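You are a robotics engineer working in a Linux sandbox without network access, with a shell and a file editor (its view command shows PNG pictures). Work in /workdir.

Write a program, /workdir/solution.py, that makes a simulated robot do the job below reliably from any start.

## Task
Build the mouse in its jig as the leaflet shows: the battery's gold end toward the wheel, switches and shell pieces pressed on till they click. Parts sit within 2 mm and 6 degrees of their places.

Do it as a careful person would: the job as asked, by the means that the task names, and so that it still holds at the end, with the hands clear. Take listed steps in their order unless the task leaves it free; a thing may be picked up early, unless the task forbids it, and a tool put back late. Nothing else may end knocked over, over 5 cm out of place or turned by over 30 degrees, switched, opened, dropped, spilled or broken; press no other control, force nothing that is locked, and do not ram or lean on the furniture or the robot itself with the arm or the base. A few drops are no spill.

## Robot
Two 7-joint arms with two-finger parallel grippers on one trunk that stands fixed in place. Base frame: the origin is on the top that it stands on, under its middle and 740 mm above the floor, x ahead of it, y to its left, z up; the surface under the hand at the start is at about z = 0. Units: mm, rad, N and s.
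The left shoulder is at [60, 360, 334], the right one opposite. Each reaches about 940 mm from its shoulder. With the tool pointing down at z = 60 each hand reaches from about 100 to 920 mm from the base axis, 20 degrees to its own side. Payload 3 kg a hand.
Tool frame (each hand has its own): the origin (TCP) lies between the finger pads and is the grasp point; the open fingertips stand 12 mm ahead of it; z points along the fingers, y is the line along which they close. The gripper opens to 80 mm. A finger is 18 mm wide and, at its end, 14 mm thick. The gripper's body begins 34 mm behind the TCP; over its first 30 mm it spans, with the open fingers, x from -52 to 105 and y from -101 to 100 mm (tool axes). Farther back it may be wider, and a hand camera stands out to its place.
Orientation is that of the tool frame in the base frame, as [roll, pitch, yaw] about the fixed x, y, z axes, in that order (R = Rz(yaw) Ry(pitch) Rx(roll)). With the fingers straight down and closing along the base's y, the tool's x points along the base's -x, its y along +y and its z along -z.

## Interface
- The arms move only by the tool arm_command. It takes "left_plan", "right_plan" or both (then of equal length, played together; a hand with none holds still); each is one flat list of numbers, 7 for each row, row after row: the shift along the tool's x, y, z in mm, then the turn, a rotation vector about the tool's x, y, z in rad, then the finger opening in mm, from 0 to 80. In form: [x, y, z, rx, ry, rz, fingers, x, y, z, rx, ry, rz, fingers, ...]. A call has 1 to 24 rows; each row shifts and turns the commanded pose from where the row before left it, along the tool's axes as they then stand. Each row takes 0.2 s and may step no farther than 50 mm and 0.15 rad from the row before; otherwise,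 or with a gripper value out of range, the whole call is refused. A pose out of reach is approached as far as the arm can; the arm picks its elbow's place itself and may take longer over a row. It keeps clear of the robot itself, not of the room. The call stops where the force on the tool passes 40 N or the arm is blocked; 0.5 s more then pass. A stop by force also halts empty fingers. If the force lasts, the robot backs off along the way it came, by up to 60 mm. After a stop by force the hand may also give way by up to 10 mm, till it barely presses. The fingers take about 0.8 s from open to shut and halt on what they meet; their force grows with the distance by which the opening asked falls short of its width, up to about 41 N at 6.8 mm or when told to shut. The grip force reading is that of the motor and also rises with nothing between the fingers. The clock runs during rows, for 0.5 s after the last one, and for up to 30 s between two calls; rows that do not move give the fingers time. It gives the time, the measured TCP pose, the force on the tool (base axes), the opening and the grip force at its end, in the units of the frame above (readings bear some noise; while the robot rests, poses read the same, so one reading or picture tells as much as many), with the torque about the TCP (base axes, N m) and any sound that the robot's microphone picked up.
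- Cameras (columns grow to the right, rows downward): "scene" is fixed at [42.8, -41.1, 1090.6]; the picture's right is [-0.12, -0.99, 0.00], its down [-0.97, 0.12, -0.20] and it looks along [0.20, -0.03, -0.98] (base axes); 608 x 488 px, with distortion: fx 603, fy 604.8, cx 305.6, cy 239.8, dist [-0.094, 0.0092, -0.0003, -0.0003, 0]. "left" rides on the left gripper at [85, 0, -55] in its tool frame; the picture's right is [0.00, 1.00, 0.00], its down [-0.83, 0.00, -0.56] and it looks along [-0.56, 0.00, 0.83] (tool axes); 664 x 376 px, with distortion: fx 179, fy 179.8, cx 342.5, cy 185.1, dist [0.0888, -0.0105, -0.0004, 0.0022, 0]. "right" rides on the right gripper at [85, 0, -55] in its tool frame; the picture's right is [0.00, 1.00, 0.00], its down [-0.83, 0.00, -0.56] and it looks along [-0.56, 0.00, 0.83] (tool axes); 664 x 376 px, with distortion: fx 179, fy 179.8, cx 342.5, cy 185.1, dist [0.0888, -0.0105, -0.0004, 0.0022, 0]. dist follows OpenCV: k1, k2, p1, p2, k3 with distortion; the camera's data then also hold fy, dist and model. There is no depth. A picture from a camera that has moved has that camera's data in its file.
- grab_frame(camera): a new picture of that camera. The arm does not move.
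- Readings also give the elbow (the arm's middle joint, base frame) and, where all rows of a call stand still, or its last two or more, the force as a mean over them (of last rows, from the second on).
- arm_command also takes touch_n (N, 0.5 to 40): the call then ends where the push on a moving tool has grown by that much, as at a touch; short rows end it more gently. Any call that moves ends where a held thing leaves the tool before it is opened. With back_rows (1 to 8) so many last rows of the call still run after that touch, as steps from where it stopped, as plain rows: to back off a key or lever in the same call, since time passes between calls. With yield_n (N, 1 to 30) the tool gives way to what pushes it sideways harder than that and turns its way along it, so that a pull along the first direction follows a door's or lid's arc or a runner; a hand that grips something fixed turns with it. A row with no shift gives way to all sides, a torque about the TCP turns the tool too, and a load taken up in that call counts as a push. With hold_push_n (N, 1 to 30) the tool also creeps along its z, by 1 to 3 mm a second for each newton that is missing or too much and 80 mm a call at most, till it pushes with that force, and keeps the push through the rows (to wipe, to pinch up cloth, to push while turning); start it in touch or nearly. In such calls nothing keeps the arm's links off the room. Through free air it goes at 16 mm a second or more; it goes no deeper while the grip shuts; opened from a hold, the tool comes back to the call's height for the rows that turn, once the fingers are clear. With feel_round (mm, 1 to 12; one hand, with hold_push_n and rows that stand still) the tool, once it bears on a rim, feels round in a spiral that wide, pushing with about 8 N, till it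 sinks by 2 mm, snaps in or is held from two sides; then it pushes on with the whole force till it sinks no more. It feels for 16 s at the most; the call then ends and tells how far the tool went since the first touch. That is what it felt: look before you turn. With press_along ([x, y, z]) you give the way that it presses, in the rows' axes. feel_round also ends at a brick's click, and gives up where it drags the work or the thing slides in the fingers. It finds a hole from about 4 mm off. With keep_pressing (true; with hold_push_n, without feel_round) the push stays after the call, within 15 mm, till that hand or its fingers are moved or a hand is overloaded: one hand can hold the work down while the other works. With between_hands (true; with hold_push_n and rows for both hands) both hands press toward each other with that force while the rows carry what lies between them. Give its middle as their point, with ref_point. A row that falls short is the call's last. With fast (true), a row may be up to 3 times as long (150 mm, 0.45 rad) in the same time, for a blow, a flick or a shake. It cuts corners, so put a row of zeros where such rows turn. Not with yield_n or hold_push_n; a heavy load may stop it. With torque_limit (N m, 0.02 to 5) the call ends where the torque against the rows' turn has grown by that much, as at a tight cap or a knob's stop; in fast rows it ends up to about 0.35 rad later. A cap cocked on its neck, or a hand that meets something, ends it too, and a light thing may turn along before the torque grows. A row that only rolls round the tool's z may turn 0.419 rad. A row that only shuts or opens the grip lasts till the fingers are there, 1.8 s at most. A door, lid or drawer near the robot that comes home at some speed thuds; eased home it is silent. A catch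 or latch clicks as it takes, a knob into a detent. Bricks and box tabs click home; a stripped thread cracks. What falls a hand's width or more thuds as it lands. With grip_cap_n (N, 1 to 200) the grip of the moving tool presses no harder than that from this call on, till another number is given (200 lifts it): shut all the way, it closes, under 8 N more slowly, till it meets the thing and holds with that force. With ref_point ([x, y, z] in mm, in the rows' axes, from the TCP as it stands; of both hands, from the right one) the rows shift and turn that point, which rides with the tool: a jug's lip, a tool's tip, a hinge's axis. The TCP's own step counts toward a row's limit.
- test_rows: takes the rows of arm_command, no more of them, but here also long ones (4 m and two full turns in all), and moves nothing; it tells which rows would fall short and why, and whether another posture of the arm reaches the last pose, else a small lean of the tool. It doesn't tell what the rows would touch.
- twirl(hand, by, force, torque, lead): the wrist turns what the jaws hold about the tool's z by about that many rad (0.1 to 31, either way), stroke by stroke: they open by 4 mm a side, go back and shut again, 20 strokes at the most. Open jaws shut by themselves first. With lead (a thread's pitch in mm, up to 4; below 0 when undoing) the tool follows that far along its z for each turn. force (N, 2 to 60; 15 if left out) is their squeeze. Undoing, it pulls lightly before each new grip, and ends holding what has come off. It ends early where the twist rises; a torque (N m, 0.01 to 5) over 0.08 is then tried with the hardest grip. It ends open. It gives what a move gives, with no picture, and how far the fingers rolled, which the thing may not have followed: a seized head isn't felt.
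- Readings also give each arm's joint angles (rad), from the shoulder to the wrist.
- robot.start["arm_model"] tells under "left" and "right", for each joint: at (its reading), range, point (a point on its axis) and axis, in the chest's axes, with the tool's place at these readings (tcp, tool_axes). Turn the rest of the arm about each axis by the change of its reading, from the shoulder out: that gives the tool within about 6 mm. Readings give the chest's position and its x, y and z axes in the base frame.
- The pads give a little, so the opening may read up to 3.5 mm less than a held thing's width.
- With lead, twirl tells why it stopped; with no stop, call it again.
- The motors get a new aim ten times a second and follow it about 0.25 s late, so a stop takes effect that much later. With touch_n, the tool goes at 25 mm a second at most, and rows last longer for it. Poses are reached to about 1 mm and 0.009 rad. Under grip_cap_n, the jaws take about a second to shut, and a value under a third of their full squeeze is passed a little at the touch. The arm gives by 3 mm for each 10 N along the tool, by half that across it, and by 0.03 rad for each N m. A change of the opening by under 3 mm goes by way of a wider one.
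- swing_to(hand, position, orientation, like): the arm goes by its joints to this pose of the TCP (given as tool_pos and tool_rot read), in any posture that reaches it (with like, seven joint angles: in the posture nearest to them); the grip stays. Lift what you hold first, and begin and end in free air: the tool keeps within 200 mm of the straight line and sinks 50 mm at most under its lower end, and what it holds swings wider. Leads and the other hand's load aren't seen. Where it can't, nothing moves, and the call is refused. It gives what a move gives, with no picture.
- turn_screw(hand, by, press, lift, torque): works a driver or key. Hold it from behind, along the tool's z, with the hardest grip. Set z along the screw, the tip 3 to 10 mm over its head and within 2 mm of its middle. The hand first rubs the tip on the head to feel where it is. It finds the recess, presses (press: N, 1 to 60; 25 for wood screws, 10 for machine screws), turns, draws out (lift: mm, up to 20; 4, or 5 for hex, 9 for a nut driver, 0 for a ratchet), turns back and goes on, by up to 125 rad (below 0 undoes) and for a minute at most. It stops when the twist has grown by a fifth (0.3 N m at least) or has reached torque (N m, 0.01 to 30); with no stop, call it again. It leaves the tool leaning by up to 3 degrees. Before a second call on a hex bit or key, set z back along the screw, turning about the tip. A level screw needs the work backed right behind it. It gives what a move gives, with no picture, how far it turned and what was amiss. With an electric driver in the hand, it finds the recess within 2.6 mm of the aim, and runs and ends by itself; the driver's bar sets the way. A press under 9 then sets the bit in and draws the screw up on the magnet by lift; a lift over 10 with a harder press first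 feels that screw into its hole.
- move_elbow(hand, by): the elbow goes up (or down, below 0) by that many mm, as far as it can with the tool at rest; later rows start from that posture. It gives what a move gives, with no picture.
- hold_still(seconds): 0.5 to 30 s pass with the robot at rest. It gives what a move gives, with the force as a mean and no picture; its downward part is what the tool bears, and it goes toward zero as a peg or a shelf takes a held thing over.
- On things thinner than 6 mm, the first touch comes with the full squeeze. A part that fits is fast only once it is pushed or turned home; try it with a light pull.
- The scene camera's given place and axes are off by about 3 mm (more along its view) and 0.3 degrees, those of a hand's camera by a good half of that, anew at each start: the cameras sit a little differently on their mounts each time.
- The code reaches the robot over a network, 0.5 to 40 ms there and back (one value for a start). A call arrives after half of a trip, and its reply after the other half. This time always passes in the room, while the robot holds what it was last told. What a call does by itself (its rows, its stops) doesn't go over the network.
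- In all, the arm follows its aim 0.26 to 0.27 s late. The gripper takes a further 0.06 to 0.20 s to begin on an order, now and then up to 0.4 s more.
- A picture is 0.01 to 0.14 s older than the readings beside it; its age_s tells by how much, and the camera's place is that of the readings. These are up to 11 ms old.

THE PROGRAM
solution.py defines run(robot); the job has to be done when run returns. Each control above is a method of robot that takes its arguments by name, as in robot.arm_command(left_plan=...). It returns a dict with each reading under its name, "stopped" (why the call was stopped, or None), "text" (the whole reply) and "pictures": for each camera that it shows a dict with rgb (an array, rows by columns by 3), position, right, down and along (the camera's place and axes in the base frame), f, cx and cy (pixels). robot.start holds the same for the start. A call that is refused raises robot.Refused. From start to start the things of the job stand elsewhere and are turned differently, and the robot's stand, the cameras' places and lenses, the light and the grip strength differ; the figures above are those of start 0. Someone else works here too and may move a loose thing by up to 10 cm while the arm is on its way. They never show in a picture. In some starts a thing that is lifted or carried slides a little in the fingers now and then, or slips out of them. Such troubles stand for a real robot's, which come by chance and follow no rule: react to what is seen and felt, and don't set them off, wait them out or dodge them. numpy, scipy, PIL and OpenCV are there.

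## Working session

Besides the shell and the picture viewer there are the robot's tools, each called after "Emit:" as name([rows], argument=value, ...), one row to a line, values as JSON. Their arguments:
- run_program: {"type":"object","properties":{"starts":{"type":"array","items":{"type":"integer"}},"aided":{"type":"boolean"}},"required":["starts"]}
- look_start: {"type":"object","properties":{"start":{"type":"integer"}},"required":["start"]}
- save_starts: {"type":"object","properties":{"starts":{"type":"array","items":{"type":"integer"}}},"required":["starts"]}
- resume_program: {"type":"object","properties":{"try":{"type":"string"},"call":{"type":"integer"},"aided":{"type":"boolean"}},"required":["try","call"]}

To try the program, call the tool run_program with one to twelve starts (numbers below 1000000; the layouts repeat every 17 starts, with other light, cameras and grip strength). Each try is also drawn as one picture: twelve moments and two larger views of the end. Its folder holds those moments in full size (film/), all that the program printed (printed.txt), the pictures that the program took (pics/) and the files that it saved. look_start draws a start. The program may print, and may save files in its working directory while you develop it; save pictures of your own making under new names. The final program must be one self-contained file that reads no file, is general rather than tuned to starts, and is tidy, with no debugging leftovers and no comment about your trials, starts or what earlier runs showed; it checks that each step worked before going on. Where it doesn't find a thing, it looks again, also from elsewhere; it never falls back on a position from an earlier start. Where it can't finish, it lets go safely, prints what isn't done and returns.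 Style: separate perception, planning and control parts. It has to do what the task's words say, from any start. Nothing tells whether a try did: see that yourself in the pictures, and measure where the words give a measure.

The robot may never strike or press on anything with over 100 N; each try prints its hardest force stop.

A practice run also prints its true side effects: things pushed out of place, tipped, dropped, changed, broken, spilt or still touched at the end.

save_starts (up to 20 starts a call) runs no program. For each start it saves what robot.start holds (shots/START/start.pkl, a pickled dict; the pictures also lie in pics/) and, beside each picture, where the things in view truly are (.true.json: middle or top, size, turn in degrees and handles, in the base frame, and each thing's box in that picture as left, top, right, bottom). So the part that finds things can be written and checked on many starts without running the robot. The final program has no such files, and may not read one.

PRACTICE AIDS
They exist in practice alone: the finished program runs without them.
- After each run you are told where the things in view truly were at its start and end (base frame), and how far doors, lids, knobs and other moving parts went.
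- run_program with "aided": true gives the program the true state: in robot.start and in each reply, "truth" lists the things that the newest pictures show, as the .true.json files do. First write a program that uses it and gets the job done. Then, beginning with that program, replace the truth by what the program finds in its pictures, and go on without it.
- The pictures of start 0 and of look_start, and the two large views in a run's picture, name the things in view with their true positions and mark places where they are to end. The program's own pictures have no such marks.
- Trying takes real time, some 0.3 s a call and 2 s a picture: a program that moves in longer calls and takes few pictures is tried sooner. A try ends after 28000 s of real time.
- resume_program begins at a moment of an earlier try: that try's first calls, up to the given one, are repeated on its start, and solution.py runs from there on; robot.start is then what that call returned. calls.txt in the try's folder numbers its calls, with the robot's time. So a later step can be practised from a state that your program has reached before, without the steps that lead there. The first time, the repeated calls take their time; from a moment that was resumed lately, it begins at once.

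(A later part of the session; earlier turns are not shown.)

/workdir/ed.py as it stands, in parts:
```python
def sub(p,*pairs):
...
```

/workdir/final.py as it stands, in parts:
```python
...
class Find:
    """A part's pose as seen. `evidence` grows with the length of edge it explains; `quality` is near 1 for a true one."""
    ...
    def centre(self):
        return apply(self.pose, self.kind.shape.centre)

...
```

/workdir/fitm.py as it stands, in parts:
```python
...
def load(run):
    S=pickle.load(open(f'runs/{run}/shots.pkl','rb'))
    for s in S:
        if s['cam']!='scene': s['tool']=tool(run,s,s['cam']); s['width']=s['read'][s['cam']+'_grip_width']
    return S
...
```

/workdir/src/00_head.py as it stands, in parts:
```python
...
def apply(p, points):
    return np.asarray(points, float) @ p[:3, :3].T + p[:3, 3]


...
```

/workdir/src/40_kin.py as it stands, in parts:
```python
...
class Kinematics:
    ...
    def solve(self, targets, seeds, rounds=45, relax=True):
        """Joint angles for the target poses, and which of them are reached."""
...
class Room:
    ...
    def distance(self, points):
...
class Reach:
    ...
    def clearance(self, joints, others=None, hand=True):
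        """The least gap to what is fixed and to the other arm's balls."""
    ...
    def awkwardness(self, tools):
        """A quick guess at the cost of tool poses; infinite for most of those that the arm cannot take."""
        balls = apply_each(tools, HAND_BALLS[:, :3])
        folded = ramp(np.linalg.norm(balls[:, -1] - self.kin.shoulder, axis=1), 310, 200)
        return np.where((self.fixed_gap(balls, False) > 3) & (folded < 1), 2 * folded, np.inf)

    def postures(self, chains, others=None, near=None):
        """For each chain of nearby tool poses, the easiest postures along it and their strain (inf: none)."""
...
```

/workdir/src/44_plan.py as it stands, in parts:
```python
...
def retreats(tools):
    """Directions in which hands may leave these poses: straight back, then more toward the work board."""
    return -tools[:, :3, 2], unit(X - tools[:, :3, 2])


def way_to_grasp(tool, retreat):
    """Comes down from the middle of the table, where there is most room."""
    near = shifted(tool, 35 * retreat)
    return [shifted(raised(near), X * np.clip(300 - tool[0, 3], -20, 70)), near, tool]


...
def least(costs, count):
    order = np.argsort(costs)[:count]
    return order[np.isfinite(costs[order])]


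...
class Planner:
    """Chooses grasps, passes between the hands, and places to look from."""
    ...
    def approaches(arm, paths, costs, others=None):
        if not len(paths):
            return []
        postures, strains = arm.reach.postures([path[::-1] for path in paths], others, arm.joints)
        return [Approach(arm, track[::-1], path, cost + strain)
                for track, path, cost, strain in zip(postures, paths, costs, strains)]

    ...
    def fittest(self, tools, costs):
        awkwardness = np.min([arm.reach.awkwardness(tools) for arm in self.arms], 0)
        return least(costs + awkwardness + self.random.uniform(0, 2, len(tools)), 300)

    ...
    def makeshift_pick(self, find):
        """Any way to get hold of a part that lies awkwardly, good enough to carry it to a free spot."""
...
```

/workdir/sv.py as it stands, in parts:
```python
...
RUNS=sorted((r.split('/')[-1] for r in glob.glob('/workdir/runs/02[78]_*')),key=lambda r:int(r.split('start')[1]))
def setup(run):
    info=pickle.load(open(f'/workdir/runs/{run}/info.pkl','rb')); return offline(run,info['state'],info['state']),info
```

```bash
cd /workdir && cat src/60_arm.py src/61_scout.py; cat t14.py; cat dev_a.py; cat build.py
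```

```text
# =============================================================================
# CONTROL: moving the arms
# =============================================================================

GRIP = 25.0
PUSH = 12.0
EMPTY = 0.3


class Setback(Exception):
    """A step did not work; it may be tried again."""


class Defeat(Exception):
    """There is no use in trying again."""


def needed(plan, complaint):
    if plan is None:
        raise Setback(complaint)
    return plan


class Ear:
    """Counts how often a part has snapped home, and how often one has popped off again."""

    def __init__(self):
        self.snaps = self.pops = 0

    def hear(self, sounds):
        self.snaps += sounds.count("snap")
        self.pops += sounds.count("pop")


class Arm:
    """One arm with its gripper and camera."""

    def __init__(self, robot, side, readings, room, ear):
        self.robot, self.side, self.readings, self.ear = robot, side, readings, ear
        self.kin = Kinematics(readings["arm_model"][side], np.array(readings["chest position"]))
        self.reach = Reach(self.kin, room)
        self.other = None
        self.aim = self.pose
        self.opening = min(80.0, self.width)
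        self.camera = HandCamera()
        self.held = self.lost_at = None
        self.bumps = 0

    def read(self, name):
        return np.array(self.readings[f"{self.side}_{name}"], float)

    @property
    def pose(self):
        return pose(Rotation.from_euler("xyz", self.read("tool_rot")).as_matrix(), self.read("tool_pos"))

    @property
    def joints(self):
        return self.read("joint angles")

    @property
    def width(self):
        return float(self.read("grip_width"))

    @property
    def force(self):
        return self.read("contact_force")

    @property
    def balls(self):
        return self.kin.balls(self.joints)[0]

    def call(self, control, **arguments):
        reply = getattr(self.robot, control)(**arguments)
        self.readings.update(reply)
        self.ear.hear(str(reply.get("heard")))
        stopped = reply["stopped"] or ""
        self.bumps += any(word in stopped for word in ("passed its limit", "blocked"))
        if self.bumps > 4:
            self.bumps = 0
            raise Defeat(f"the {self.side} arm keeps meeting things")
        for arm in (self, self.other):
            if arm.held and (arm.width < EMPTY or arm is self and "left the tool" in stopped):
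                arm.held, arm.lost_at, self.aim = None, arm.pose[:3, 3], self.pose
                raise Setback("it slipped out of the fingers")
        return reply

    def rows(self, targets, step):
        rows, at = [], self.aim
        for target in targets:
            shift = target[:3, 3] - at[:3, 3]
            twist = turn_vector(at[:3, :3].T @ target[:3, :3])
            count = int(max(np.linalg.norm(shift) / step, np.linalg.norm(twist) / 0.14)) + 1
            for i in range(count):
                axes = at[:3, :3] @ turn(twist * i / count)
                rows.append([*(axes.T @ shift / count), *(twist / count), self.opening])
            at = target
        return rows

    def move(self, *targets, step=45.0, rest=0, **options):
        """Goes straight through the targets and returns why it stopped early, or None."""
        rows = self.rows(targets, step) + [[0] * 6 + [self.opening]] * rest
        self.aim = targets[-1].copy() if targets else self.aim
        for first in range(0, len(rows), 24):
            plan = [float(v) for row in rows[first:first + 24] for v in row]
            reply = self.call("arm_command", **{f"{self.side}_plan": plan}, **options)
            stopped = reply["stopped"] or ("out of reach" if "out of reach" in reply["text"] else None)
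            if stopped or "hold_push_n" in options or "yield_n" in options:
                self.aim = self.pose
            if stopped:
                return stopped
        return None

    def travel(self, *targets, **options):
        stopped = self.move(*targets, **options)
        if stopped:
            self.reach.refused.append(self.joints)
            raise Setback(f"the {self.side} arm stopped on its way: {stopped}")

    def set_fingers(self, opening, force=None):
        self.opening = float(np.clip(opening, 0, 80))
        self.move(rest=2, **({"grip_cap_n": force} if force else {}))

    def release(self):
        """Stops pushing, opens a little, and opens further if the fingers have come to straddle something."""
        self.held = None
        if self.pose[2, 3] > self.aim[2, 3] + 0.4:
            self.move(shifted(self.aim, Z * (self.pose[2, 3] - self.aim[2, 3])))
        self.set_fingers(self.width + RELEASE + 1)
        if self.width > self.opening + 1:
            self.set_fingers(self.width + RELEASE)

    def swing_straight(self, joints, target):
        """Goes by the joints to a posture; where that is refused, the tool traces the same way."""
        try:
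            reply = self.call("swing_to", hand=self.side, position=target[:3, 3].tolist(), like=joints.tolist(),
                              orientation=Rotation.from_matrix(target[:3, :3]).as_euler("xyz").tolist())
        except self.robot.Refused:
            between = np.linspace(self.joints, joints, 3 + int(np.abs(joints - self.joints).max() / 0.12))[1:-1]
            self.reach.refused.append(joints)
            self.travel(*self.kin.forward(between)[0], target, rest=1)
            self.reach.refused.pop()
            return
        self.aim = self.pose if reply["stopped"] else target.copy()
        if reply["stopped"]:
            self.reach.refused.append(joints)
            raise Setback(f"the {self.side} arm stopped in a swing: {reply['stopped']}")

    def swing(self, joints, target):
        """Goes by the joints to a posture, round whatever is in the way."""
        way = self.reach.way(self.joints, joints, self.other.balls)
        if way is None:
            self.reach.refused.append(joints)
            raise Setback(f"the {self.side} arm finds no free way")
        for via in way[:-1]:
            self.swing_straight(via, self.kin.forward(via)[0][0])
        self.swing_straight(joints, target)

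    def park(self):
        """Waits beside the work board, out of the other arm's way."""
        target = pose(DOWN, self.kin.shoulder * (1, 1, 0) + (320, np.sign(self.kin.shoulder[1]) * 110, 470))
        if separation(self.pose, target)[0] > 20:
            self.swing(self.reach.postures([[target]])[0][0, 0], target)

    def follow(self, approach, stages=None):
        self.swing(approach.postures[0], approach.path[0])
        if approach.path[1:stages]:
            self.travel(*approach.path[1:stages], rest=1)

    def glide(self, target):
        """Goes a short way by the joints, which ends more exactly than a straight move."""
        self.swing_straight(self.kin.solve(target, [self.joints], 8, relax=False)[0][0], target)

    def shot(self):
        data = self.robot.grab_frame(camera=self.side)["pictures"][self.side]
        hands = {arm.side: (arm.width, arm.pose) for arm in (self, self.other)}
        return {**data, "side": self.side, "tool": self.pose, "hands": hands}

    def picture(self):
        return self.camera.picture(self.shot())
# =============================================================================
# CONTROL: looking for things
# =============================================================================

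CLOSE = 105.0
FAR = 180.0
# The hand's heading and lean, and where the jig then lies in the tool frame.
CALIBRATION_VIEWS = ((0.3, -0.3, ((55, 100, 79), (95, 0, 79), (55, -100, 79))),
                     (-1.3, 0, ((0, 0, 79), (50, 0, 137), (20, 60, 97))),
                     (-2.8, -0.3, ((55, 100, 79), (95, 0, 79), (55, -100, 79), (20, 0, 79))))


def from_above(directions):
    return 4 * (1 - directions[:, 2])


class Scout:
    """Carries the hands' cameras about and keeps the bench up to date."""

    def __init__(self, robot, arms, bench, planner):
        self.robot, self.arms, self.bench, self.planner = robot, arms, bench, planner
        self.last_seen = None
        self.mouse_pictures = []

    def clear_view(self):
        for arm in self.arms:
            high = raised(pose(DOWN, arm.pose[:3, 3]), 340)
            arm.move(high, shifted(high, X * min(450 - high[0, 3], 0)))
        for arm in sorted(self.arms, key=lambda arm: -arm.pose[1, 3] * np.sign(arm.kin.shoulder[1])):
            arm.park()

    def overviews(self):
        """Pictures of the whole table: from the scene camera, then from each hand held high."""
        data = self.robot.grab_frame(camera="scene")["pictures"]["scene"]
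        yield Picture(data, stated_pose(data))
        for arm in self.arms:
            arm.travel(pose(turn(Y * 0.4) @ DOWN, arm.aim[:3, 3] * (0.95, 0.25, 0.75)))
            picture = arm.picture()
            arm.park()
            yield picture

    def find_board(self):
        """Finds the jig, and by its pins the true places of the hands' cameras."""
        self.clear_view()
        self.bench.set_jig(needed(next((jig for jig in map(find_jig, self.overviews()) if jig is not None), None),
                                  "the jig was not found"))
        self.bench.set_jig(needed(find_jig(self.look(self.bench.jig[:3, 3], from_above, 200)), "the jig was not found"))
        for arm in self.arms:
            arm.other.park()
            if self.calibrate(arm) < 15:
                raise Setback("the jig's pins were not found")

    def calibrate(self, arm):
        shots, side = [], np.sign(arm.kin.shoulder[1])
        for heading, lean, places in CALIBRATION_VIEWS:
            rotation = turn(Z * side * heading) @ turn(Y * lean) @ DOWN
            tools = np.array([raised(pose(rotation, self.bench.jig[:3, 3] - rotation @ place), 85) for place in places])
            for tool in tools[self.planner.hand_clearance(tools) > 10]:
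                approach = cheapest(self.planner.approaches(arm, [[tool]], [0], arm.other.balls))
                if approach:
                    arm.follow(approach)
                    shots.append(arm.shot())
        jig, sightings = arm.camera.calibrate(shots, self.bench.jig)
        self.bench.set_jig(jig)
        print('  calibrated', arm.side, sightings, pstr(jig), pstr(arm.camera.error))
        return sightings

    def look(self, target, merit, distance):
        for attempt in range(4):
            approach = self.planner.viewpoint(target, distance, merit)
            try:
                if approach:
                    approach.arm.other.park()
                    approach.arm.follow(approach)
                    return approach.arm.picture()
            except Setback as e:
                print('  !!', e, approach.postures)
                approach.arm.move(shifted(approach.arm.aim, 30 * Z))
        raise Setback("no camera can be brought there")

    def look_aside(self, target, pictures, marks=None, without=()):
        """A close picture at a clear angle to the others, from where the marks are not hidden."""
        marks = np.r_[target[:2], self.bench.level(target) + 2][None] if marks is None else marks

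        def cost(directions):
            angles = np.arccos(np.clip(directions @ unit([p.pose[:3, 3] - target for p in pictures]).T, -1, 1))
            return 3 * np.square(angles - 1).sum(1) + 1.5 * self.bench.hiding(marks, directions, without)

        return self.look(target, cost, CLOSE)

    def look_twice(self, find, target):
        above = self.look(target, from_above, CLOSE)
        return [above, self.look_aside(target, [above], find.marks, [find])]

    def examine(self, place, sought=None):
        """Looks closely at a place and notes the parts that lie there."""
        pictures = [self.look(place, from_above, CLOSE)]
        ground, kinds = GroundMap(pictures[0], self.bench), dict.fromkeys(step.kind for step in self.bench.unfitted())
        for spot in itertools.islice(iter(lambda: ground.spot_at(place), None), 3):
            find = None
            for count, any_way in ((2, False), (3, False), (3, True))[:3 if spot.weight > 35 else 1]:
                if len(pictures) < count:
                    pictures.append(self.look_aside(place, pictures))
                find = max(ground.identify(spot, pictures, kinds, sought, any_way), find if any_way else None, key=merit)
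                if find and find.quality > 0.72:
                    break
            print('  examined', LOG.n, place.round(), round(spot.weight), len(pictures), any_way, find and (find.kind.name, find.centre.round(1), round(float(find.quality), 2)))
            if find is None:
                break
            find.sure = np.linalg.norm(find.centre - place) < 20
            self.bench.loose.append(find)
        return ground

    def search(self, sought, half_width, reach=np.inf):
        """Looks over the table, from where a part was last seen outward, for one kind or else for all that is missing."""
        def wanted():
            return [sought] * (not self.known(sought)) if sought else self.bench.missing()

        hunt = Hunt(self.bench, self.last_seen * (1, 1, 0), half_width, reach)
        while wanted() and len(hunt.examined) < 30:
            (promise, place), target = hunt.best_lead(wanted()), hunt.next_target()
            if target is None and (place is None or np.isfinite(reach) and promise < 0.8):
                return
            try:
                if promise > 1.2 or target is None:
                    hunt.examined.append(place)
                    hunt.add(self.examine(place, sought), place)
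                else:
                    hunt.give_up(target)
                    hunt.add(GroundMap(self.look(target, from_above, FAR), self.bench), target)
            except Setback as reason:
                print('  !! search', reason)
                continue

    def survey(self):
        """Finds all the parts. The wheel comes in a stand, where it is looked at when its turn comes."""
        self.bench.loose = [Find(WHEEL, self.bench.jig @ WHEEL_STAND)]
        self.last_seen = self.bench.jig[:3, 3]
        self.search(None, 390)

    def review(self, find):
        """Measures a loose part anew, and forgets it if it is no longer there."""
        fresh = find_near(find.kind, self.look_twice(find, find.centre), find.pose, self.bench.scenery([find]),
                          reach=(5, 5, 0), sway=(0, 0, 0.3), leeway=RESTING)
        print('  review', LOG.n, dstr(fresh.pose, find.pose, find.kind.shape.centre), round(fresh.quality, 2))
        self.forget(find)
        fresh.sure, fresh.steady = True, mismatch(find.kind, fresh.pose, find.pose) < 1.5
        fresh.misses = find.misses * fresh.steady
        if fresh.misses > 1:
            self.bench.phantoms.append(fresh)
        elif fresh.quality > (0.4 if fresh.steady else np.clip(0.8 * find.quality, 0.4, 0.6)):
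            self.bench.loose.append(fresh)

    def forget(self, find):
        self.bench.loose.remove(find)
        self.last_seen = find.centre

    def known(self, kind):
        return [find for find in self.bench.loose if find.kind is kind]

    def locate(self, kind):
        """A loose part of this kind, seen from close by."""
        searches = [lambda: self.search(kind, 560, 120), lambda: self.search_mouse(kind), lambda: self.search(kind, 390),
                    self.doubt_all, lambda: self.search(kind, 560)]
        while not self.known(kind) or not self.known(kind)[-1].sure:
            if self.known(kind):
                self.review(self.known(kind)[-1])
            elif searches:
                searches.pop(0)()
            else:
                raise Defeat("it was not found")
        return self.known(kind)[-1]

    def doubt_all(self):
        """Forgets what may have been taken for something else."""
        self.bench.loose = [find for find in self.bench.loose if find.kind not in (LENS, WEIGHT, NOSE)]
        self.bench.phantoms = []

    def search_mouse(self, kind):
        """Looks for a part that has fallen onto the mouse."""
        middle = apply(self.bench.base, DECK * Z)
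        pictures = [self.look(middle, from_above, CLOSE)]
        places = [place for place in apply(self.bench.base, lattice(20, 30, 60, 0)) if has_colours(pictures[0], place + DECK * Z, kind)]
        finds = []
        for place in sorted(places, key=lambda place: np.linalg.norm(place - self.last_seen)):
            while len(pictures) < 3:
                pictures.append(self.look_aside(middle, pictures, middle[None] + 20 * Z))
            guesses = [find_lying(kind, pictures, place + height * Z, 14, self.bench.things(), True) for height in (4, 15)]
            finds += filter(self.bench.is_possible, guesses)
            print('  in mouse', LOG.n, [(apply(inverse(self.bench.base), f.centre).round(), round(float(f.quality), 2), f in finds) for f in guesses])
            if any(find.quality > 0.8 for find in finds):
                break
        find = max((find for find in finds if find.quality > 0.5), key=merit, default=None)
        if find:
            find.sure = True
            self.bench.loose.append(find)

    def checks(self, step):
        """Finds the mouse, which has some play in the jig, and the newest part in it: from two sides, then from four."""
        part = Find(step.kind, self.bench.goal(step))
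        target = (part.centre + self.bench.base[:3, 3]) / 2
        pictures = self.mouse_pictures = self.look_twice(part, target)
        for count in (2, 4):
            while len(pictures) < count:
                pictures.append(self.look_aside(target, pictures, part.marks))
            others = [(HOLDERS, self.bench.jig), (step.kind.shape, part.pose)]
            mouse = find_near(self.bench.mouse(), pictures, self.bench.base, others, reach=(3, 3, 0), sway=(0, 0, 0.031),
                              leeway=(1, 1, 0.01, 1e-4, 1e-4, 0.03), fine=True)
            self.bench.move_base(mouse.pose)
            find = find_near(step.kind, pictures, self.bench.goal(step), self.bench.things())
            print('  base', LOG.n, pstr(inverse(self.bench.jig) @ mouse.pose), round(mouse.quality, 2), 'placed', dstr(inverse(mouse.pose) @ find.pose, inverse(mouse.pose) @ self.bench.goal(step), step.kind.shape.centre), round(find.quality, 2), truly(find))
            yield find

    def displaced(self):
        """The steps whose parts lie loosely in the mouse and, by the last check's pictures, are no longer in place."""
        steps = []
        for step, part in self.bench.fitted.items():
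            if step.kind in (WHEEL, BATTERY, WEIGHT):
                things = self.bench.things([part])
                directions = unit([picture.pose[:3, 3] - part.centre for picture in self.mouse_pictures])
                if self.bench.hiding(part.marks, directions, [part]).min() < 0.5:
                    find = find_near(step.kind, self.mouse_pictures, part.pose, things, reach=(1, 1, 0), sway=(0, 0, 0), leeway=RESTING)
                    print('   still', step.kind.name, round(find.quality, 2), dstr(find.pose, part.pose))
                    steps += [step] * bool(find.quality < 0.4 or np.linalg.norm(find.centre - part.centre) > 1.5)
        return steps
from sv import *
from multiprocessing import Pool
D=pickle.load(open('v/poses.pkl','rb'))
C=[(0,(119,-235)),(3,(149,-225)),(6,(182,-280)),(7,(74,53)),(8,(377,88)),(8,(424,-217)),(11,(122,-46)),(11,(101,-2)),(13,(112,16)),(13,(133,-56)),(13,(118,-130)),(14,(108,-13)),(15,(22,-81)),(16,(168,221))]
if len(sys.argv)>1: C=[c for c in C if str(c[0]) in sys.argv[1:]]
def job(c):
    run=[r for r in RUNS if int(r[-2:])%17==c[0]][0]
    b,info=setup(run); b.bench.loose=[Find(KINDS[k],p) for k,p in D[run]]
    f=min(b.bench.loose,key=lambda f:np.linalg.norm(f.centre[:2]-c[1]))
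    b.bench.loose=[g for g in b.bench.loose if KINDS.index(g.kind)>=KINDS.index(f.kind)]
    o=f'{c} {f.kind.name} M'
    for i in range(2): a=b.planner.makeshift_pick(f); o+=f' {a.cost:.1f}' if a else ' -'
    for i in range(2):
        t=time.time(); r=b.planner.raking(f); o+=f' | {r[0].arm.side[0]} {r[0].cost:.1f} o{r[0].opening:.0f} {r[1][:2].round()} z{r[0].path[-1][:2,2].round(1)}' if r else ' | -'
    print(o,f'{time.time()-t:.0f}s',flush=True)
Pool(2).map(job,C,1)
import sys; sys.path.insert(0,'/workdir')
from drv import *
def run(robot):
    out=sys.stdout; sys.stdout=open('out.txt','w',1)
    try: lib.run(Logged(robot))
    except Exception: traceback.print_exc(file=sys.stdout)
    print(lib.LOG.n,clock()); sys.stdout=out
    L=open('out.txt').readlines(); print(''.join([l[:110].rstrip()+'\n' for l in L if l.startswith('!!')][-12:]+L[-2:]))
"""Concatenates src/*.py into the final one-file program, without the development prints."""
import glob, re, sys, ast
parts = []
for f in sorted(glob.glob('/workdir/src/*.py')):
    lines = [l for l in open(f).read().rstrip('\n').split('\n') if not re.match(r"\s*print\(('|LOG)", l)]
    parts.append('\n'.join(lines))
text = '\n\n\n'.join(parts) + '\n'
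tree = ast.parse(text)
L = text.split('\n')
for node in ast.walk(tree):
    if isinstance(node, ast.ExceptHandler) and node.name and not any(isinstance(n, ast.Name) and n.id == node.name for b in node.body for n in ast.walk(b)):
        L[node.lineno - 1] = L[node.lineno - 1].replace(f' as {node.name}:', ':')
text = '\n'.join(L)
assert not re.search(r'\b(LOG|dstr|pstr|dump|clock|truly)\(|LOG\.', text)
compile(text, 'x', 'exec')
open(sys.argv[1] if len(sys.argv) > 1 else '/workdir/final.py', 'w').write(text)
print(len(L), 'lines; longest', max(map(len, L)), '; over 130:', sum(len(l) > 130 for l in L))
```

```bash
cd /workdir && cat t15.py; cat ed.py; cat sv.py | head -40; python - <<'E'
import pickle
s=pickle.load(open('shots/0/start.pkl','rb'))
print(s['arm_model']['right']['range'])
E
```

```text
from sv import *
D=pickle.load(open('v/poses.pkl','rb'))
C=[(6,(182,-280)),(11,(101,-2)),(15,(22,-81))]
_p=Planner.picks
def picks(self,arm,find,grasps,openings,costs):
  tools=grasps.poses; c=costs+arm.reach.awkwardness(tools)
  for W in retreats(tools):
    ch=least(c,500); n=[len(costs),int(np.isfinite(c).sum())]
    for d in(5,11,20): ch=ch[np.isfinite(self.bench.crowding(shifted(tools[ch],d*W[ch]),openings[ch],[find]))]; n.append(len(ch))
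    F=self.approaches(arm,list(map(way_to_grasp,tools[ch],W[ch])),c[ch]); F=[a for a in F if np.isfinite(a.cost)]; n.append(len(F))
    G=[a for a in self.approaches(arm,[[t] for t in tools[ch]],c[ch]) if np.isfinite(a.cost)]
    n.append(sum(self.bench.way_is_clear(*a.path[::-1]) for a in F)); print('  ',arm.side,n,'ik at end only',len(G),G and G[0].postures)
    if F and not n[-1]:
        for a in F[:3]:
            T=np.concatenate([np.linspace(a.path[2],a.path[1],4),np.linspace(a.path[1],a.path[0],4)]); print('      ',a.path[2][:3,2],a.path[2][:3,0],np.array([self.bench.ground_gap(apply(t,BODY_SKIN)).min() for t in T]).round(),BODY_SKIN[self.bench.ground_gap(apply(T[0],BODY_SKIN)).argmin()])
  ok=np.isfinite(costs)
  if ok.any() and arm.side=='left': print('     z',tools[ok,:2,2].min(0),tools[ok,:2,2].max(0),'x',np.histogram(np.arctan2(tools[ok,1,0],tools[ok,0,0]),12,(-np.pi,np.pi))[0])
  return []
Planner.picks=picks
for c in C[:2]:
    run=[r for r in RUNS if int(r[-2:])%17==c[0]][0]
    b,info=setup(run); b.bench.loose=[Find(KINDS[k],p) for k,p in D[run]]
    f=min(b.bench.loose,key=lambda f:np.linalg.norm(f.centre[:2]-c[1]))
    b.bench.loose=[f]; print(c)
    b.planner.makeshift_pick(f); print(' rake'); b.planner.raking(f)
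def sub(p,*pairs):
    import glob
    p=p if p.endswith('.py') else glob.glob(f'/workdir/src/{p}*')[0]
    s=open(p).read()
    for a,b in zip(pairs[::2],pairs[1::2]):
        if isinstance(a,tuple):
            i=s.index(a[0]); j=s.index(a[1],i) if a[1] else len(s); s=s[:i]+b+s[j:]
        else:
            assert a in s,(p,a); s=s.replace(a,b)
    open(p,'w').write(s)
from drv import *
import glob,lib
RUNS=sorted((r.split('/')[-1] for r in glob.glob('/workdir/runs/02[78]_*')),key=lambda r:int(r.split('start')[1]))
def setup(run):
    info=pickle.load(open(f'/workdir/runs/{run}/info.pkl','rb')); return offline(run,info['state'],info['state']),info
[[-2.86234, 2.86234], [-1.72788, 1.72788], [-2.86234, 2.86234], [0.10472, 3.03687], [-2.86234, 2.86234], [-0.57596, 3.12414], [-3.64774, 2.07694]]
```

```bash
cd /workdir && cat src/24_fit.py src/26_survey.py
```

```text
def sphere_points(count):
    z = np.linspace(1, -1, 2 * count + 1)[1::2]
    angles = np.arange(count) * np.pi * (3 - np.sqrt(5))
    return np.c_[np.sqrt(1 - z * z) * np.cos(angles), np.sqrt(1 - z * z) * np.sin(angles), z]


ASPECTS = sphere_points(260)
EDGE_DIRECTIONS = 16
CHANCE = 0.08


@functools.cache
def template(shape, aspect, count=72):
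    """Points spread over the edges that show from one side, the edges' directions there, and their length."""
    side = ASPECTS[aspect]
    lens = Lens(shape.centre + 115 * side, shape.centre, 1.2 * shape.radius + 2, 3.0, np.cross(side, Z + 0.01))
    outline = lens.outline(shape, np.eye(4))
    total = np.cumsum(outline.lengths * np.where(outline.crease, 0.4, 1))
    chosen = np.searchsorted(total, (np.arange(count) + 0.5) * total[-1] / count)
    tangents = unit(np.diff(shape.vertices[outline.ends[chosen]], axis=1)[:, 0])
    sense = ((tangents @ lens.pose[:3, :2])[:, ::-1] * (1, -1) * outline.across[chosen]).sum(1)
    return outline.points[chosen], tangents * np.where(sense < 0, -1, 1)[:, None], total[-1]


def edge_maps(view, kind, slack):
    """For each outward direction, how well an edge of the part would suit each pixel."""
    angles = np.arange(EDGE_DIRECTIONS) * 2 * np.pi / EDGE_DIRECTIONS
    likeness, (gx, gy), maps = view.likeness(kind), view.gradient, []
    disc = cv2.getStructuringElement(cv2.MORPH_ELLIPSE, (2 * max(1, round(slack * view.scale)) + 1,) * 2)
    for c, s in zip(np.cos(angles).tolist(), np.sin(angles).tolist()):
        strength, parallel = edge_measures(gx, gy, c, s)
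        inside = cv2.warpAffine(likeness, np.array([(1, 0, c * view.inset), (0, 1, s * view.inset)]), likeness.shape)
        merit = cv2.blur(cv2.dilate(strength * parallel * inside, disc), (3, 3))
        maps.append(np.where(view.blind, 2 * CHANCE, merit))
    return np.array(maps, np.float32)


def search(kind, views, poses, shifts, slack, keep):
    """The few best among all the poses, each tried with all the shifts."""
    shape, poses = kind.shape, np.asarray(poses)
    centres = poses[:, :3, :3] @ shape.centre + poses[:, :3, 3]
    scores = np.zeros((len(poses), len(shifts)), np.float32)
    for view in views:
        offsets = np.round(view.project(centres.mean(0) + shifts) - view.project(centres.mean(0))).astype(np.int32)
        border = int(np.abs(offsets).max()) + 1
        maps = np.pad(edge_maps(view, kind, slack), ((0, 0), (border, border), (border, border)), constant_values=CHANCE)
        size = maps.shape[1]
        aspects = (np.einsum("ni,nij->nj", view.pose[:3, 3] - centres, poses[:, :3, :3]) @ ASPECTS.T).argmax(1)
        for aspect in np.unique(aspects):
            points, tangents, length = template(shape, aspect)
            group = np.flatnonzero(aspects == aspect)
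            pixels, further = (view.project(apply_each(poses[group], p)) for p in (points, points + 0.1 * tangents))
            outward = np.arctan2(*np.moveaxis((further - pixels) * (-1, 1), -1, 0))
            layers = np.round(outward * EDGE_DIRECTIONS / (2 * np.pi)).astype(int) % EDGE_DIRECTIONS
            places = (np.clip(np.round(pixels), 0, view.size - 1).astype(int) + border) @ (1, size) + layers * size ** 2
            for i, place in zip(group, places):
                scores[i] += length * (maps.take(place[:, None] + offsets @ (1, size)).mean(0) - 2 * CHANCE)
    found = []
    for i in np.argsort(-scores.max(1))[:12 * keep]:
        at = shifted(poses[i], shifts[scores[i].argmax()])
        if len(found) < keep and not any(mismatch(kind, at, other) < 2.5 * slack for other in found):
            found.append(at)
    return found


def twin_nearest(kind, at, target):
    """Of the poses that look like `at`, the one nearest to the target."""
    twins = at @ np.array(kind.symmetries)
    at = twins[np.einsum("nij,ij->n", twins[:, :3, :3], target[:3, :3]).argmax()]
    if kind.round_about is not None:
        at = at @ pose(turn(kind.round_about * turn_vector(at[:3, :3].T @ target[:3, :3])))
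    return at


def mismatch(kind, a, b):
    """How far apart the part's farthest points are in two poses."""
    vertices = kind.shape.vertices
    return np.linalg.norm(apply(twin_nearest(kind, a, b), vertices) - apply(b, vertices), axis=1).max()


LOOSE = np.array([5, 5, 5, 0.3, 0.3, 0.3])
TIGHT = LOOSE / 25
RESTING = LOOSE * (1, 1, 0.04, 0.01, 0.01, 1)


def refine(shape, views, at, reaches=(1.5, 1.0, 0.7, 0.5, 0.5), leeway=LOOSE, expected=None):
    """Moves the pose till the shape's edges lie on those in the views; `leeway` ties it to the expected pose."""
    expected = at if expected is None else expected
    for reach in reaches:
        centre = apply(at, shape.centre)
        stiffness = np.diag(0.05 / np.square(leeway))
        pull = stiffness @ np.r_[apply(expected, shape.centre) - centre, difference(expected, at)[1]]
        for view in views:
            outline = view.outline(shape, at)
            if not len(outline.points):
                continue
            misses, weights = view.match(outline, reach)
            weights = weights / (1 + (misses / (0.4 * reach)) ** 2) * min(view.sharpness / 2, 1) ** 2
            points = apply(at, outline.points)
            local = apply(inverse(view.pose), points)
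            normals = np.c_[outline.across, -(outline.across * local[:, :2]).sum(1) / local[:, 2]]
            normals = normals * (view.focal / view.scale / local[:, 2:]) @ view.pose[:3, :3].T
            jacobian = np.c_[normals, np.cross(points - centre, normals)]
            stiffness += jacobian.T @ (jacobian * weights[:, None])
            pull += jacobian.T @ (weights * misses)
        step = np.linalg.solve(stiffness, pull)
        at = shifted(turned_about(at, step[3:], centre), step[:3])
    return at


@dataclass(eq=False)
class Find:
    """A part's pose as seen. `evidence` grows with the length of edge it explains; `quality` is near 1 for a true one."""
    kind: Kind
    pose: np.ndarray
    evidence: float = 0.0
    quality: float = 0.0
    sure: bool = False
    steady: bool = False
    misses: int = 0

    @property
    def centre(self):
        return apply(self.pose, self.kind.shape.centre)

    @property
    def marks(self):
        return apply(self.pose, thinned(self.kind.shape.skin, self.kind.shape.radius / 1.5))


def drift(a, b, camera):
    """How far apart two finds of one part look to a camera."""
    rays = [unit(apply(find.pose, find.kind.shape.vertices) - camera[:3, 3]) for find in (a, b)]
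    return np.linalg.norm(rays[0] - rays[1], axis=1).mean() * np.linalg.norm(a.centre - camera[:3, 3])


def judge(kind, views, at):
    evidence = length = 0
    for view in views:
        outline = view.outline(kind.shape, at)
        if not len(outline.points):
            continue
        likeness = view.likeness(kind)
        strength, parallel = view.edge_strength(outline, np.array([-0.25, 0, 0.25]))
        inside = lookup(likeness, outline.pixels - outline.across * view.inset)
        weights = outline.lengths * np.where(outline.crease, 0.4, 1) * lookup(view.seen, outline.pixels)
        evidence += weights @ ((strength * parallel).max(1) * inside - CHANCE)
        colours = np.r_[kind.shape.colours, -1][outline.faces]
        for colour in np.unique(kind.shape.colours):
            body = cv2.erode(np.float32(colours == colour), np.ones((5, 5))) * view.seen
            evidence -= 0.1 * (1 - kind.mirrors) ** 2 * (body * (1 - view.resemblance(colour))).sum() / view.scale ** 2
        length += weights.sum()
    return Find(kind, at, evidence / len(views), evidence / (length + 10) / kind.clarity)


def best_fit(kind, views, guesses, leeway=LOOSE, expected=None):
    finds = [judge(kind, views, refine(kind.shape, views, at, (1.6, 1.0, 0.7), leeway)) for at in guesses]
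    finds = sorted(finds, key=lambda find: -find.evidence)[:2]
    finds = [judge(kind, views, refine(kind.shape, views, find.pose, (1.0, 0.7, 0.5, 0.5), leeway, expected))
             for find in finds]
    return max(finds, key=lambda find: find.evidence)


def views_of(pictures, centre, radius, holder=None, things=()):
    """Views of a point, given in the base frame or in the holder's tool frame, with what hides it."""
    views = []
    for picture in pictures:
        frame = picture.hands[holder][1] if holder else np.eye(4)
        view = View(picture, centre, radius, frame)
        for shape, at in [*((hand_shape(opening), at) for opening, at in picture.hands.values()), *things]:
            view.hide_behind(shape, inverse(frame) @ at)
        views.append(view)
    return views


def lattice(step, *reaches):
    """Points within an ellipsoid round the origin."""
    axes = [np.arange(-int(reach / step), int(reach / step) + 1) * step for reach in reaches]
    points = np.stack(np.meshgrid(*axes), -1).reshape(-1, 3)
    return points[np.linalg.norm(points / np.maximum(reaches, 1e-6), axis=1) < 1.05]


def distinct_ups(kind, ups):
    """Leaves out the directions that the part's symmetry makes alike."""
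    kept = []
    for up in ups:
        if kind.round_about is not None:
            along = up @ kind.round_about
            up = along * kind.round_about + np.sqrt(max(1 - along ** 2, 0)) * (X if kind.round_about[2] else Z)
        if all((np.array(kind.symmetries)[:, :3, :3] @ up @ other).max() < 0.99 for other in kept):
            kept.append(up)
    return kept


def lying(kind, up, heading, ground):
    """The pose in which the part rests over a point on the ground, with its direction `up` pointing up."""
    rotation = turn(Z * heading) @ tool_axes(up, Y if abs(up[1]) < 0.9 else X).T
    lowest = (kind.shape.vertices @ up).min()
    return pose(rotation, ground - rotation @ kind.shape.centre * (1, 1, 0) - lowest * Z)


def find_lying(kind, pictures, ground, reach, things, any_way=False):
    """The part's pose near a point on the ground: at rest there, or else leaning in any way."""
    views = views_of(pictures, ground + Z * 0.45 * kind.shape.radius, 1.25 * kind.shape.radius + reach, things=things)
    slack = max(0.6, kind.shape.radius / 25)
    ups = distinct_ups(kind, ASPECTS if any_way else kind.rests + kind.shape.rests)
    poses = [lying(kind, up, heading, ground) for up in ups for heading in np.arange(0, 2 * np.pi, np.pi / 20)]
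    shifts = lattice(1.6 * slack, reach, reach, 0)
    if any_way:
        shifts = lattice(2 * slack, reach, reach, 9)
        shifts = shifts[shifts[:, 2] > -3]
    return best_fit(kind, views, search(kind, views, poses, shifts, slack, 14 if any_way else 6),
                    LOOSE if any_way else LOOSE * (1, 1, 0.1, 0.3, 0.3, 1))


def find_near(kind, pictures, expected, things, holder=None, reach=(4, 4, 4), sway=(0.2, 0.2, 0.2), leeway=LOOSE,
              fine=False):
    """The part's pose near the expected one, in the base frame or in the holder's tool frame."""
    centre = apply(expected, kind.shape.centre)
    views = views_of(pictures, centre, 1.15 * kind.shape.radius + max(reach), holder, things)
    slack, twist_step = (0.7, 0.015) if fine else (max(0.6, kind.shape.radius / 30), 0.1)
    poses = [turned_about(expected, twist, centre) for twist in lattice(twist_step, *sway)]
    guesses = search(kind, views, poses, lattice(1.6 * slack, *reach), slack, 4)
    find = best_fit(kind, views, [expected] + guesses, leeway, expected)
    find.pose = twin_nearest(kind, find.pose, expected)
    return find
SHADE = 0.25
TABLE_EDGE = -55.0


def find_jig(picture):
    """The rough pose of the dark oval base on the brown board, or None."""
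    grid = flat_grid((400, 0, -BOARD_LOW[2]), 450, 700, 0.5)
    rgb, seen = picture.sample(grid)
    tone = tones(cv2.GaussianBlur(rgb, (0, 0), 1)) - picture.cast
    dark, brown = (resemblance(tone, colour) * seen for colour in (DARK, BROWN))
    best = 0, None, None
    for heading in np.arange(0, np.pi, np.pi / 36):
        radius = np.linalg.norm(flat_grid(0, 90, 90, 0.5) @ turn(Z * heading) / (29, 57, 1), axis=2)
        inside, ring = np.float32(radius < 1), np.float32(np.abs(radius - 1.3) < 0.2)
        score = cv2.filter2D(dark, -1, inside / inside.sum()) * cv2.filter2D(brown, -1, ring / ring.sum()) ** 2
        if score.max() > best[0]:
            best = score.max(), grid.reshape(-1, 3)[score.argmax()], heading
    score, middle, heading = best
    if score < 0.55:
        return None
    jigs = [pose(turn(Z * (heading + flip + more)), middle) for flip in (0, np.pi) for more in np.arange(-20, 21) / 100]
    points, votes = grid[::2, ::2, :], ((brown - 0.3) * seen)[::2, ::2]
    return max(jigs, key=lambda jig: votes[box_distance(apply(inverse(jig), points - Z), BOARD_LOW, BOARD_HIGH) < 0].sum())


def running_median(image, seen, length=25, step=6):
    """The median of what is seen over a long stretch of each row."""
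    coarse, hidden = image[:, step // 2::step], ~seen[:, step // 2::step, None]
    coarse = np.where(hidden, np.float32(hidden.cumsum(1) % 2 * 18 - 9), coarse)
    return np.repeat(ndimage.median_filter(coarse, (1, length, 1), mode="mirror"), step, 1)


def oddness(tone, ground, seen):
    """How much the tones stand out from those of the ground; soft shadows and the ground's own edges count for little."""
    lowest, highest = cv2.erode(ground, disc(2)), cv2.dilate(ground, disc(2))
    change = tone - np.clip(tone, lowest, highest)
    change *= seen[..., None] & (np.abs(change) < 5)
    light, tint = change[..., 0], np.linalg.norm(change[..., 1:], axis=-1)
    sharp = np.sqrt(cv2.GaussianBlur(np.square(light - cv2.GaussianBlur(light, (0, 0), 2.5)), (0, 0), 1.2))
    even = cv2.dilate((highest - lowest)[..., 0], disc(2)) < 0.3
    return np.maximum(np.hypot(light - np.clip(light, -SHADE, 0), 2.5 * tint), np.minimum(3.5 * sharp, 0.25) * even)


def disc(radius):
    return cv2.getStructuringElement(cv2.MORPH_ELLIPSE, (2 * radius + 1,) * 2)


def crosses_boxes(start, ends, boxes):
    """Whether the straight ways from one point to many pass through any of the boxes."""
    shares = (boxes - start) / (ends - start + 1e-9)[..., None, None, :]
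    return (np.maximum(shares.min(-2).max(-1), 0) < np.minimum(shares.max(-2).min(-1), 1)).any(-1)


def usual_weight(kind):
    """How much such a part usually stands out, summed over its area."""
    return 1.2 * kind.shape.radius ** 1.7


def has_colours(picture, place, kind):
    view = View(picture, place, 13)
    return np.max([view.resemblance(colour) for colour in kind.colours], 0).sum() / view.scale ** 2 > 0.35 * usual_weight(kind)


def merit(find):
    return find.evidence * (1 - 0.4 / find.quality) if find else 0


@dataclass(eq=False)
class Spot:
    """A patch that stands out from the ground: its points on the map, their tones, and how much each stands out."""
    camera: np.ndarray
    points: np.ndarray
    tones: np.ndarray
    weights: np.ndarray

    @property
    def weight(self):
        return self.weights.sum()

    def distance(self, point):
        return min(np.linalg.norm(self.points - point, axis=1).min(), np.linalg.norm(self.points.mean(0) - point))

    def share_of(self, kind):
        return self.weights * np.maximum(np.max([resemblance(self.tones, c) for c in kind.colours], 0), 0.6 * (kind is WEIGHT))

    def promise(self, kind):
        """From 0 to 1: whether enough of the patch, and not far too much, has the colours of such a part."""
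        usual = usual_weight(kind)
        return min(self.share_of(kind).sum() / usual, 1) * min(6 * usual / self.weight, 1) ** 0.3

    def place(self, kind, level):
        """Where on the ground such a part would lie."""
        weights = self.share_of(kind) + 1e-6
        some = self.points[::1 + len(self.points) // 200]
        near = np.linalg.norm(some[:, None] - self.points, axis=2) < 1.5 * kind.shape.radius
        middle = np.average(self.points, 0, weights * near[(near @ weights).argmax()])
        middle += (self.camera - middle) * (level + 0.4 * kind.shape.radius - middle[2]) / (self.camera[2] - middle[2])
        return np.r_[middle[:2], level]


class GroundMap:
    """A picture laid flat at the board's height, a millimetre to the pixel, with what stands out in it."""

    def __init__(self, picture, bench):
        self.bench, self.camera = bench, picture.pose[:3, 3]
        half = 6 * int(0.24 * self.camera[2])
        self.frame = bench.jig @ pose(None, (apply(inverse(bench.jig), self.camera) - half) * (1, 1, 0))
        self.grid = apply(self.frame, np.dstack([*np.meshgrid(*[np.arange(2 * half)] * 2), np.zeros((2 * half,) * 2)]))
        rgb, seen = picture.sample(self.grid)
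        coarse = self.grid[3::6, 3::6]
        rays = coarse[:, :, None] + (self.camera - coarse)[:, :, None] * np.linspace(-0.06, 0.9, 13)[:, None]
        hidden = (bench.room.distance(rays) < 5).any(2) | (coarse[..., 0] < TABLE_EDGE)
        for opening, at in picture.hands.values():
            boxes = hand_boxes(opening)[:-CAMERA_BOXES] + np.array([(-2,), (2,)])
            hidden |= crosses_boxes(apply(inverse(at), self.camera), apply(inverse(at), coarse), boxes)
        seen &= cv2.resize(np.float32(hidden), seen.shape) < 0.3
        self.tone = tones(cv2.GaussianBlur(rgb, (0, 0), 0.7)) - picture.cast
        bare = seen & ~self.covered(bench.things(), 0)
        grounds = running_median(self.tone, bare), running_median(self.tone.swapaxes(0, 1), bare.T).swapaxes(0, 1)
        self.oddness = np.minimum(*(oddness(self.tone, ground, seen) for ground in grounds))
        self.seen = seen & (unit(self.camera - self.grid)[..., 2] > 0.57)

    def pixels(self, points):
        flat = self.camera + (points - self.camera) * (self.camera[2] - self.frame[2, 3]) / (self.camera[2] - points[..., 2:])
        return tuple(np.clip(np.round(apply(inverse(self.frame), flat)[..., 1::-1]), 0, len(self.grid) - 1).astype(int).T)

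    def covered(self, things, margin):
        mask = np.zeros(self.grid.shape[:2], np.uint8)
        for shape, at in things:
            mask[self.pixels(apply(at, shape.skin))] = 1
        return cv2.dilate(mask, disc(1 + margin)) > 0

    def shows(self, points, margin=10):
        return cv2.erode(np.uint8(self.seen), disc(margin))[self.pixels(points)] > 0

    def spots(self):
        """The patches that none of the known things explains."""
        oddness = self.oddness * (self.seen & ~self.covered(self.bench.things(), 3))
        mask = cv2.morphologyEx(np.uint8(oddness > 0.16), cv2.MORPH_OPEN, np.ones((2, 2)))
        labels, found = ndimage.label(cv2.dilate(mask, disc(2)))[0] * mask, []
        for pixels in ndimage.value_indices(labels, ignore_value=0).values():
            points = self.grid[pixels]
            at_corner = (np.abs(apply(inverse(self.bench.jig), points.mean(0)) - (BOARD_LOW, BOARD_HIGH)).min(0) < 20).all()
            found.append(Spot(self.camera, points, self.tone[pixels], np.minimum(oddness[pixels] - 0.12, 0.6) / (1 + 9 * at_corner)))
        return [spot for spot in found if spot.weight > 7]

    def spot_at(self, place):
        """The strongest spot close to a place, or None."""
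        middle = self.grid[self.pixels(place)]
        near = [spot for spot in self.spots() if spot.distance(middle) < 25]
        return max(near, key=lambda spot: spot.weight, default=None)

    def accounts_for(self, find, spot):
        """Whether the part, lying as found, would make the spot or a fair share of it."""
        made = spot.weights @ self.covered([(find.kind.shape, find.pose)], 2)[self.pixels(spot.points)]
        return made > 0.3 * min(spot.weight, usual_weight(find.kind))

    def identify(self, spot, pictures, kinds, sought, any_way):
        """The part that best explains a spot in pictures from several sides, or None. The sought kind may be fainter."""
        finds = []
        for kind in (kind for kind in kinds if spot.promise(kind) > (0.1 if any_way else 0.04)):
            reach = 8 + 0.5 * kind.shape.radius
            around = spot.place(kind, self.frame[2, 3]) + lattice(reach, reach, reach, 0)
            for level in np.unique(self.bench.level(around).round(1))[:1 if any_way else 2]:
                finds.append(find_lying(kind, pictures, spot.place(kind, level), reach, self.bench.scenery(), any_way))
        finds = [find for find in finds if find.quality > 0.4 and self.accounts_for(find, spot) and self.bench.is_possible(find)]
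        finds = [find for find in finds if find.quality > 0.7 or merit(find) > (3 if find.kind is sought else 10)]
        return max(finds, key=lambda find: merit(find) * (1.3 if find.kind is sought else 1), default=None)


class Hunt:
    """The state of one search over the table: what has been seen and which places have been examined."""

    def __init__(self, bench, start, half_width, reach):
        self.bench, self.start = bench, start
        points = apply(bench.jig, flat_grid((0, -50, 0), half_width, 280, 0.05).reshape(-1, 3))
        points[:, 2] = bench.level(points)
        points = points[np.linalg.norm(points - start, axis=1) < reach]
        self.unseen = points[(points[:, 0] > -10) & (bench.room.distance(points + 5 * Z) > 5)]
        self.maps, self.examined = [], []

    def add(self, ground, target):
        self.maps.append(ground)
        self.unseen = self.unseen[~ground.shows(self.unseen)]
        self.give_up(target)

    def give_up(self, target):
        self.unseen = self.unseen[np.linalg.norm(self.unseen - target, axis=1) > 50]

    def next_target(self):
        """Where a picture would show most of what is unseen, preferably near the start; None when all is seen."""
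        if len(self.unseen) < 5:
            return None
        gain = cKDTree(self.unseen).query_ball_point(self.unseen, 110, return_length=True)
        return self.unseen[(gain / (80 + np.linalg.norm(self.unseen - self.start, axis=1))).argmax()]

    def best_lead(self, kinds):
        """How promising (0 to 2) the best spot not yet examined is for these kinds, and its place."""
        leads = [(min(spot.weight / 60, 1) + max(map(spot.promise, kinds)), spot) for ground in self.maps for spot in ground.spots()
                 if all(spot.distance(ground.grid[ground.pixels(place)]) > 10 for place in self.examined)]
        if not leads:
            return 0, None
        value, spot = max(leads, key=lambda lead: lead[0] + 1e-5 * lead[1].weight)
        kind = max(KINDS, key=lambda kind: spot.promise(kind) * kind.shape.radius)
        return value, spot.place(kind, self.bench.level(spot.points.mean(0))) + 0.4 * kind.shape.radius * Z
```

```bash
cd /workdir && cat > e.py <<'E'
from ed import sub
sub('44',"""        return least(costs + awkwardness + self.random.uniform(0, 2, len(tools)), 300)
""","""        chosen = least(costs + awkwardness + self.random.uniform(0, 2, len(tools)), 900)
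        return [i for i in chosen if self.bench.room.distance(apply(tools[i], BODY_SKIN)).min() > 5 - 2 * slack][:300]
""","def fittest(self, tools, costs):","def fittest(self, tools, costs, slack):","self.fittest(options.poses, costs)","self.fittest(options.poses, costs, slack)")
E
python e.py; cat > t16.py <<'E'
from sv import *
D=pickle.load(open('v/poses.pkl','rb'))
def picks(self,arm,find,grasps,openings,costs):
  tools=grasps.poses; c=costs+arm.reach.awkwardness(tools)
  ch=least(c,500)
  if not len(ch): return []
  G=[a for a in self.approaches(arm,[[t] for t in tools[ch]],c[ch]) if np.isfinite(a.cost)]
  G.sort(key=lambda a:a.cost)
  for a in G[:6]:
    t=a.path[0]; print(arm.side,round(a.cost,1),t[:3,3],'z',t[:3,2],'x',t[:3,0],a.postures[0])
    for W in retreats(t[None]):
      j=a.postures
      for p in way_to_grasp(t,W[0])[1::-1]:
        j,r=arm.kin.solve(p,j,12,relax=False); print('     ',r,j[0],arm.reach.clearance(j,hand=False).round())
  return []
Planner.picks=picks
c=(6,(182,-280))
run=[r for r in RUNS if int(r[-2:])%17==c[0]][0]
b,info=setup(run); b.bench.loose=[Find(KINDS[k],p) for k,p in D[run]]
f=min(b.bench.loose,key=lambda f:np.linalg.norm(f.centre[:2]-c[1]))
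print(f.pose, b.bench.jig, BOARD_LOW,BOARD_HIGH, np.ptp(f.kind.shape.vertices,axis=0))
b.bench.loose=[f]; print(c)
b.planner.makeshift_pick(f)
E
python t16.py; python t14.py 11
```

```text
[[  -1.     -0.03   -0.07  184.12]
 [   0.06    0.27   -0.96 -278.97]
 [   0.05   -0.96   -0.26   56.7 ]
 [   0.      0.      0.      1.  ]] [[ -0.     1.     0.   300.05]
 [ -1.    -0.    -0.   -34.95]
 [ -0.    -0.     1.    12.  ]
 [  0.     0.     0.     1.  ]] [-400 -110  -12] [400 210   0] [ 9.4  8.2 24.3]
(6, (182, -280))
right 5.7 [ 178.99 -280.28   15.02] z [-0.3   0.   -0.95] x [ 0.95 -0.01 -0.3 ] [ 0.48  0.47 -0.34  2.82 -2.28 -0.27 -0.72]
      [False] [ 0.66  0.38 -0.47  2.79 -2.48 -0.33 -0.45] [35.]
      [False] [ 1.32  0.43 -1.21  2.61 -2.48 -0.33 -0.43] [103.]
      [False] [ 0.59  0.44 -0.41  2.73 -2.48 -0.33 -0.46] [51.]
      [False] [ 1.27  0.46 -1.18  2.55 -2.48 -0.33 -0.42] [103.]
right 5.7 [ 180.06 -280.26   14.92] z [-0.32 -0.   -0.95] x [ 0.95 -0.   -0.32] [ 0.51  0.5  -0.35  2.79 -2.33 -0.3  -0.65]
      [False] [ 0.69  0.4  -0.49  2.77 -2.48 -0.33 -0.44] [41.]
      [False] [ 1.32  0.46 -1.21  2.59 -2.48 -0.33 -0.42] [103.]
      [False] [ 0.62  0.46 -0.44  2.71 -2.48 -0.33 -0.45] [57.]
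      [False] [ 1.28  0.48 -1.18  2.53 -2.48 -0.33 -0.42] [103.]
right 5.8 [ 179.52 -280.21   14.86] z [-0.29 -0.   -0.96] x [ 0.96 -0.01 -0.29] [ 0.49  0.47 -0.35  2.83 -2.27 -0.25 -0.72]
      [False] [ 0.69  0.37 -0.49  2.8  -2.48 -0.33 -0.44] [34.]
      [False] [ 1.34  0.43 -1.22  2.62 -2.48 -0.33 -0.42] [103.]
      [False] [ 0.61  0.43 -0.42  2.73 -2.48 -0.33 -0.45] [51.]
      [False] [ 1.29  0.46 -1.19  2.56 -2.48 -0.33 -0.42] [103.]
right 5.8 [ 178.98 -280.47   14.85] z [-0.32  0.01 -0.95] x [ 0.95  0.01 -0.32] [ 0.46  0.49 -0.33  2.8  -2.31 -0.28 -0.71]
      [False] [ 0.63  0.39 -0.46  2.78 -2.48 -0.33 -0.48] [38.]
      [False] [ 1.29  0.44 -1.19  2.6  -2.48 -0.33 -0.45] [103.]
      [False] [ 0.57  0.45 -0.4   2.71 -2.48 -0.33 -0.48] [54.]
      [False] [ 1.25  0.46 -1.17  2.54 -2.48 -0.33 -0.45] [103.]
right 5.9 [ 176.83 -280.18   14.81] z [-0.33  0.02 -0.94] x [ 0.94 -0.03 -0.33] [ 0.45  0.5  -0.31  2.8  -2.32 -0.29 -0.66]
      [False] [ 0.62  0.4  -0.45  2.77 -2.48 -0.33 -0.45] [38.]
      [False] [ 1.28  0.44 -1.19  2.59 -2.48 -0.33 -0.42] [103.]
      [False] [ 0.56  0.46 -0.39  2.71 -2.48 -0.33 -0.45] [54.]
      [False] [ 1.24  0.47 -1.16  2.54 -2.48 -0.33 -0.42] [103.]
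right 5.9 [ 179.36 -280.3    14.41] z [-0.33 -0.01 -0.94] x [ 0.94  0.02 -0.33] [ 0.53  0.51 -0.35  2.78 -2.35 -0.31 -0.63]
      [False] [ 0.72  0.42 -0.51  2.76 -2.48 -0.33 -0.45] [43.]
      [False] [ 1.33  0.47 -1.22  2.58 -2.48 -0.33 -0.44] [103.]
      [False] [ 0.65  0.48 -0.45  2.7  -2.48 -0.33 -0.46] [58.]
      [False] [ 1.29  0.5  -1.19  2.52 -2.48 -0.33 -0.44] [103.]
(11, (101, -2)) weight M 2.5 - | - | r 5.2 o78 [  4. -45.] z[-0.4  0. ] 2s
(11, (122, -46)) lens M 0.7 0.7 | l 2.6 o78 [-15. -42.] z[-0.2  0.3] | l 2.6 o78 [ -8. -44.] z[-0.2  0.3] 3s
```

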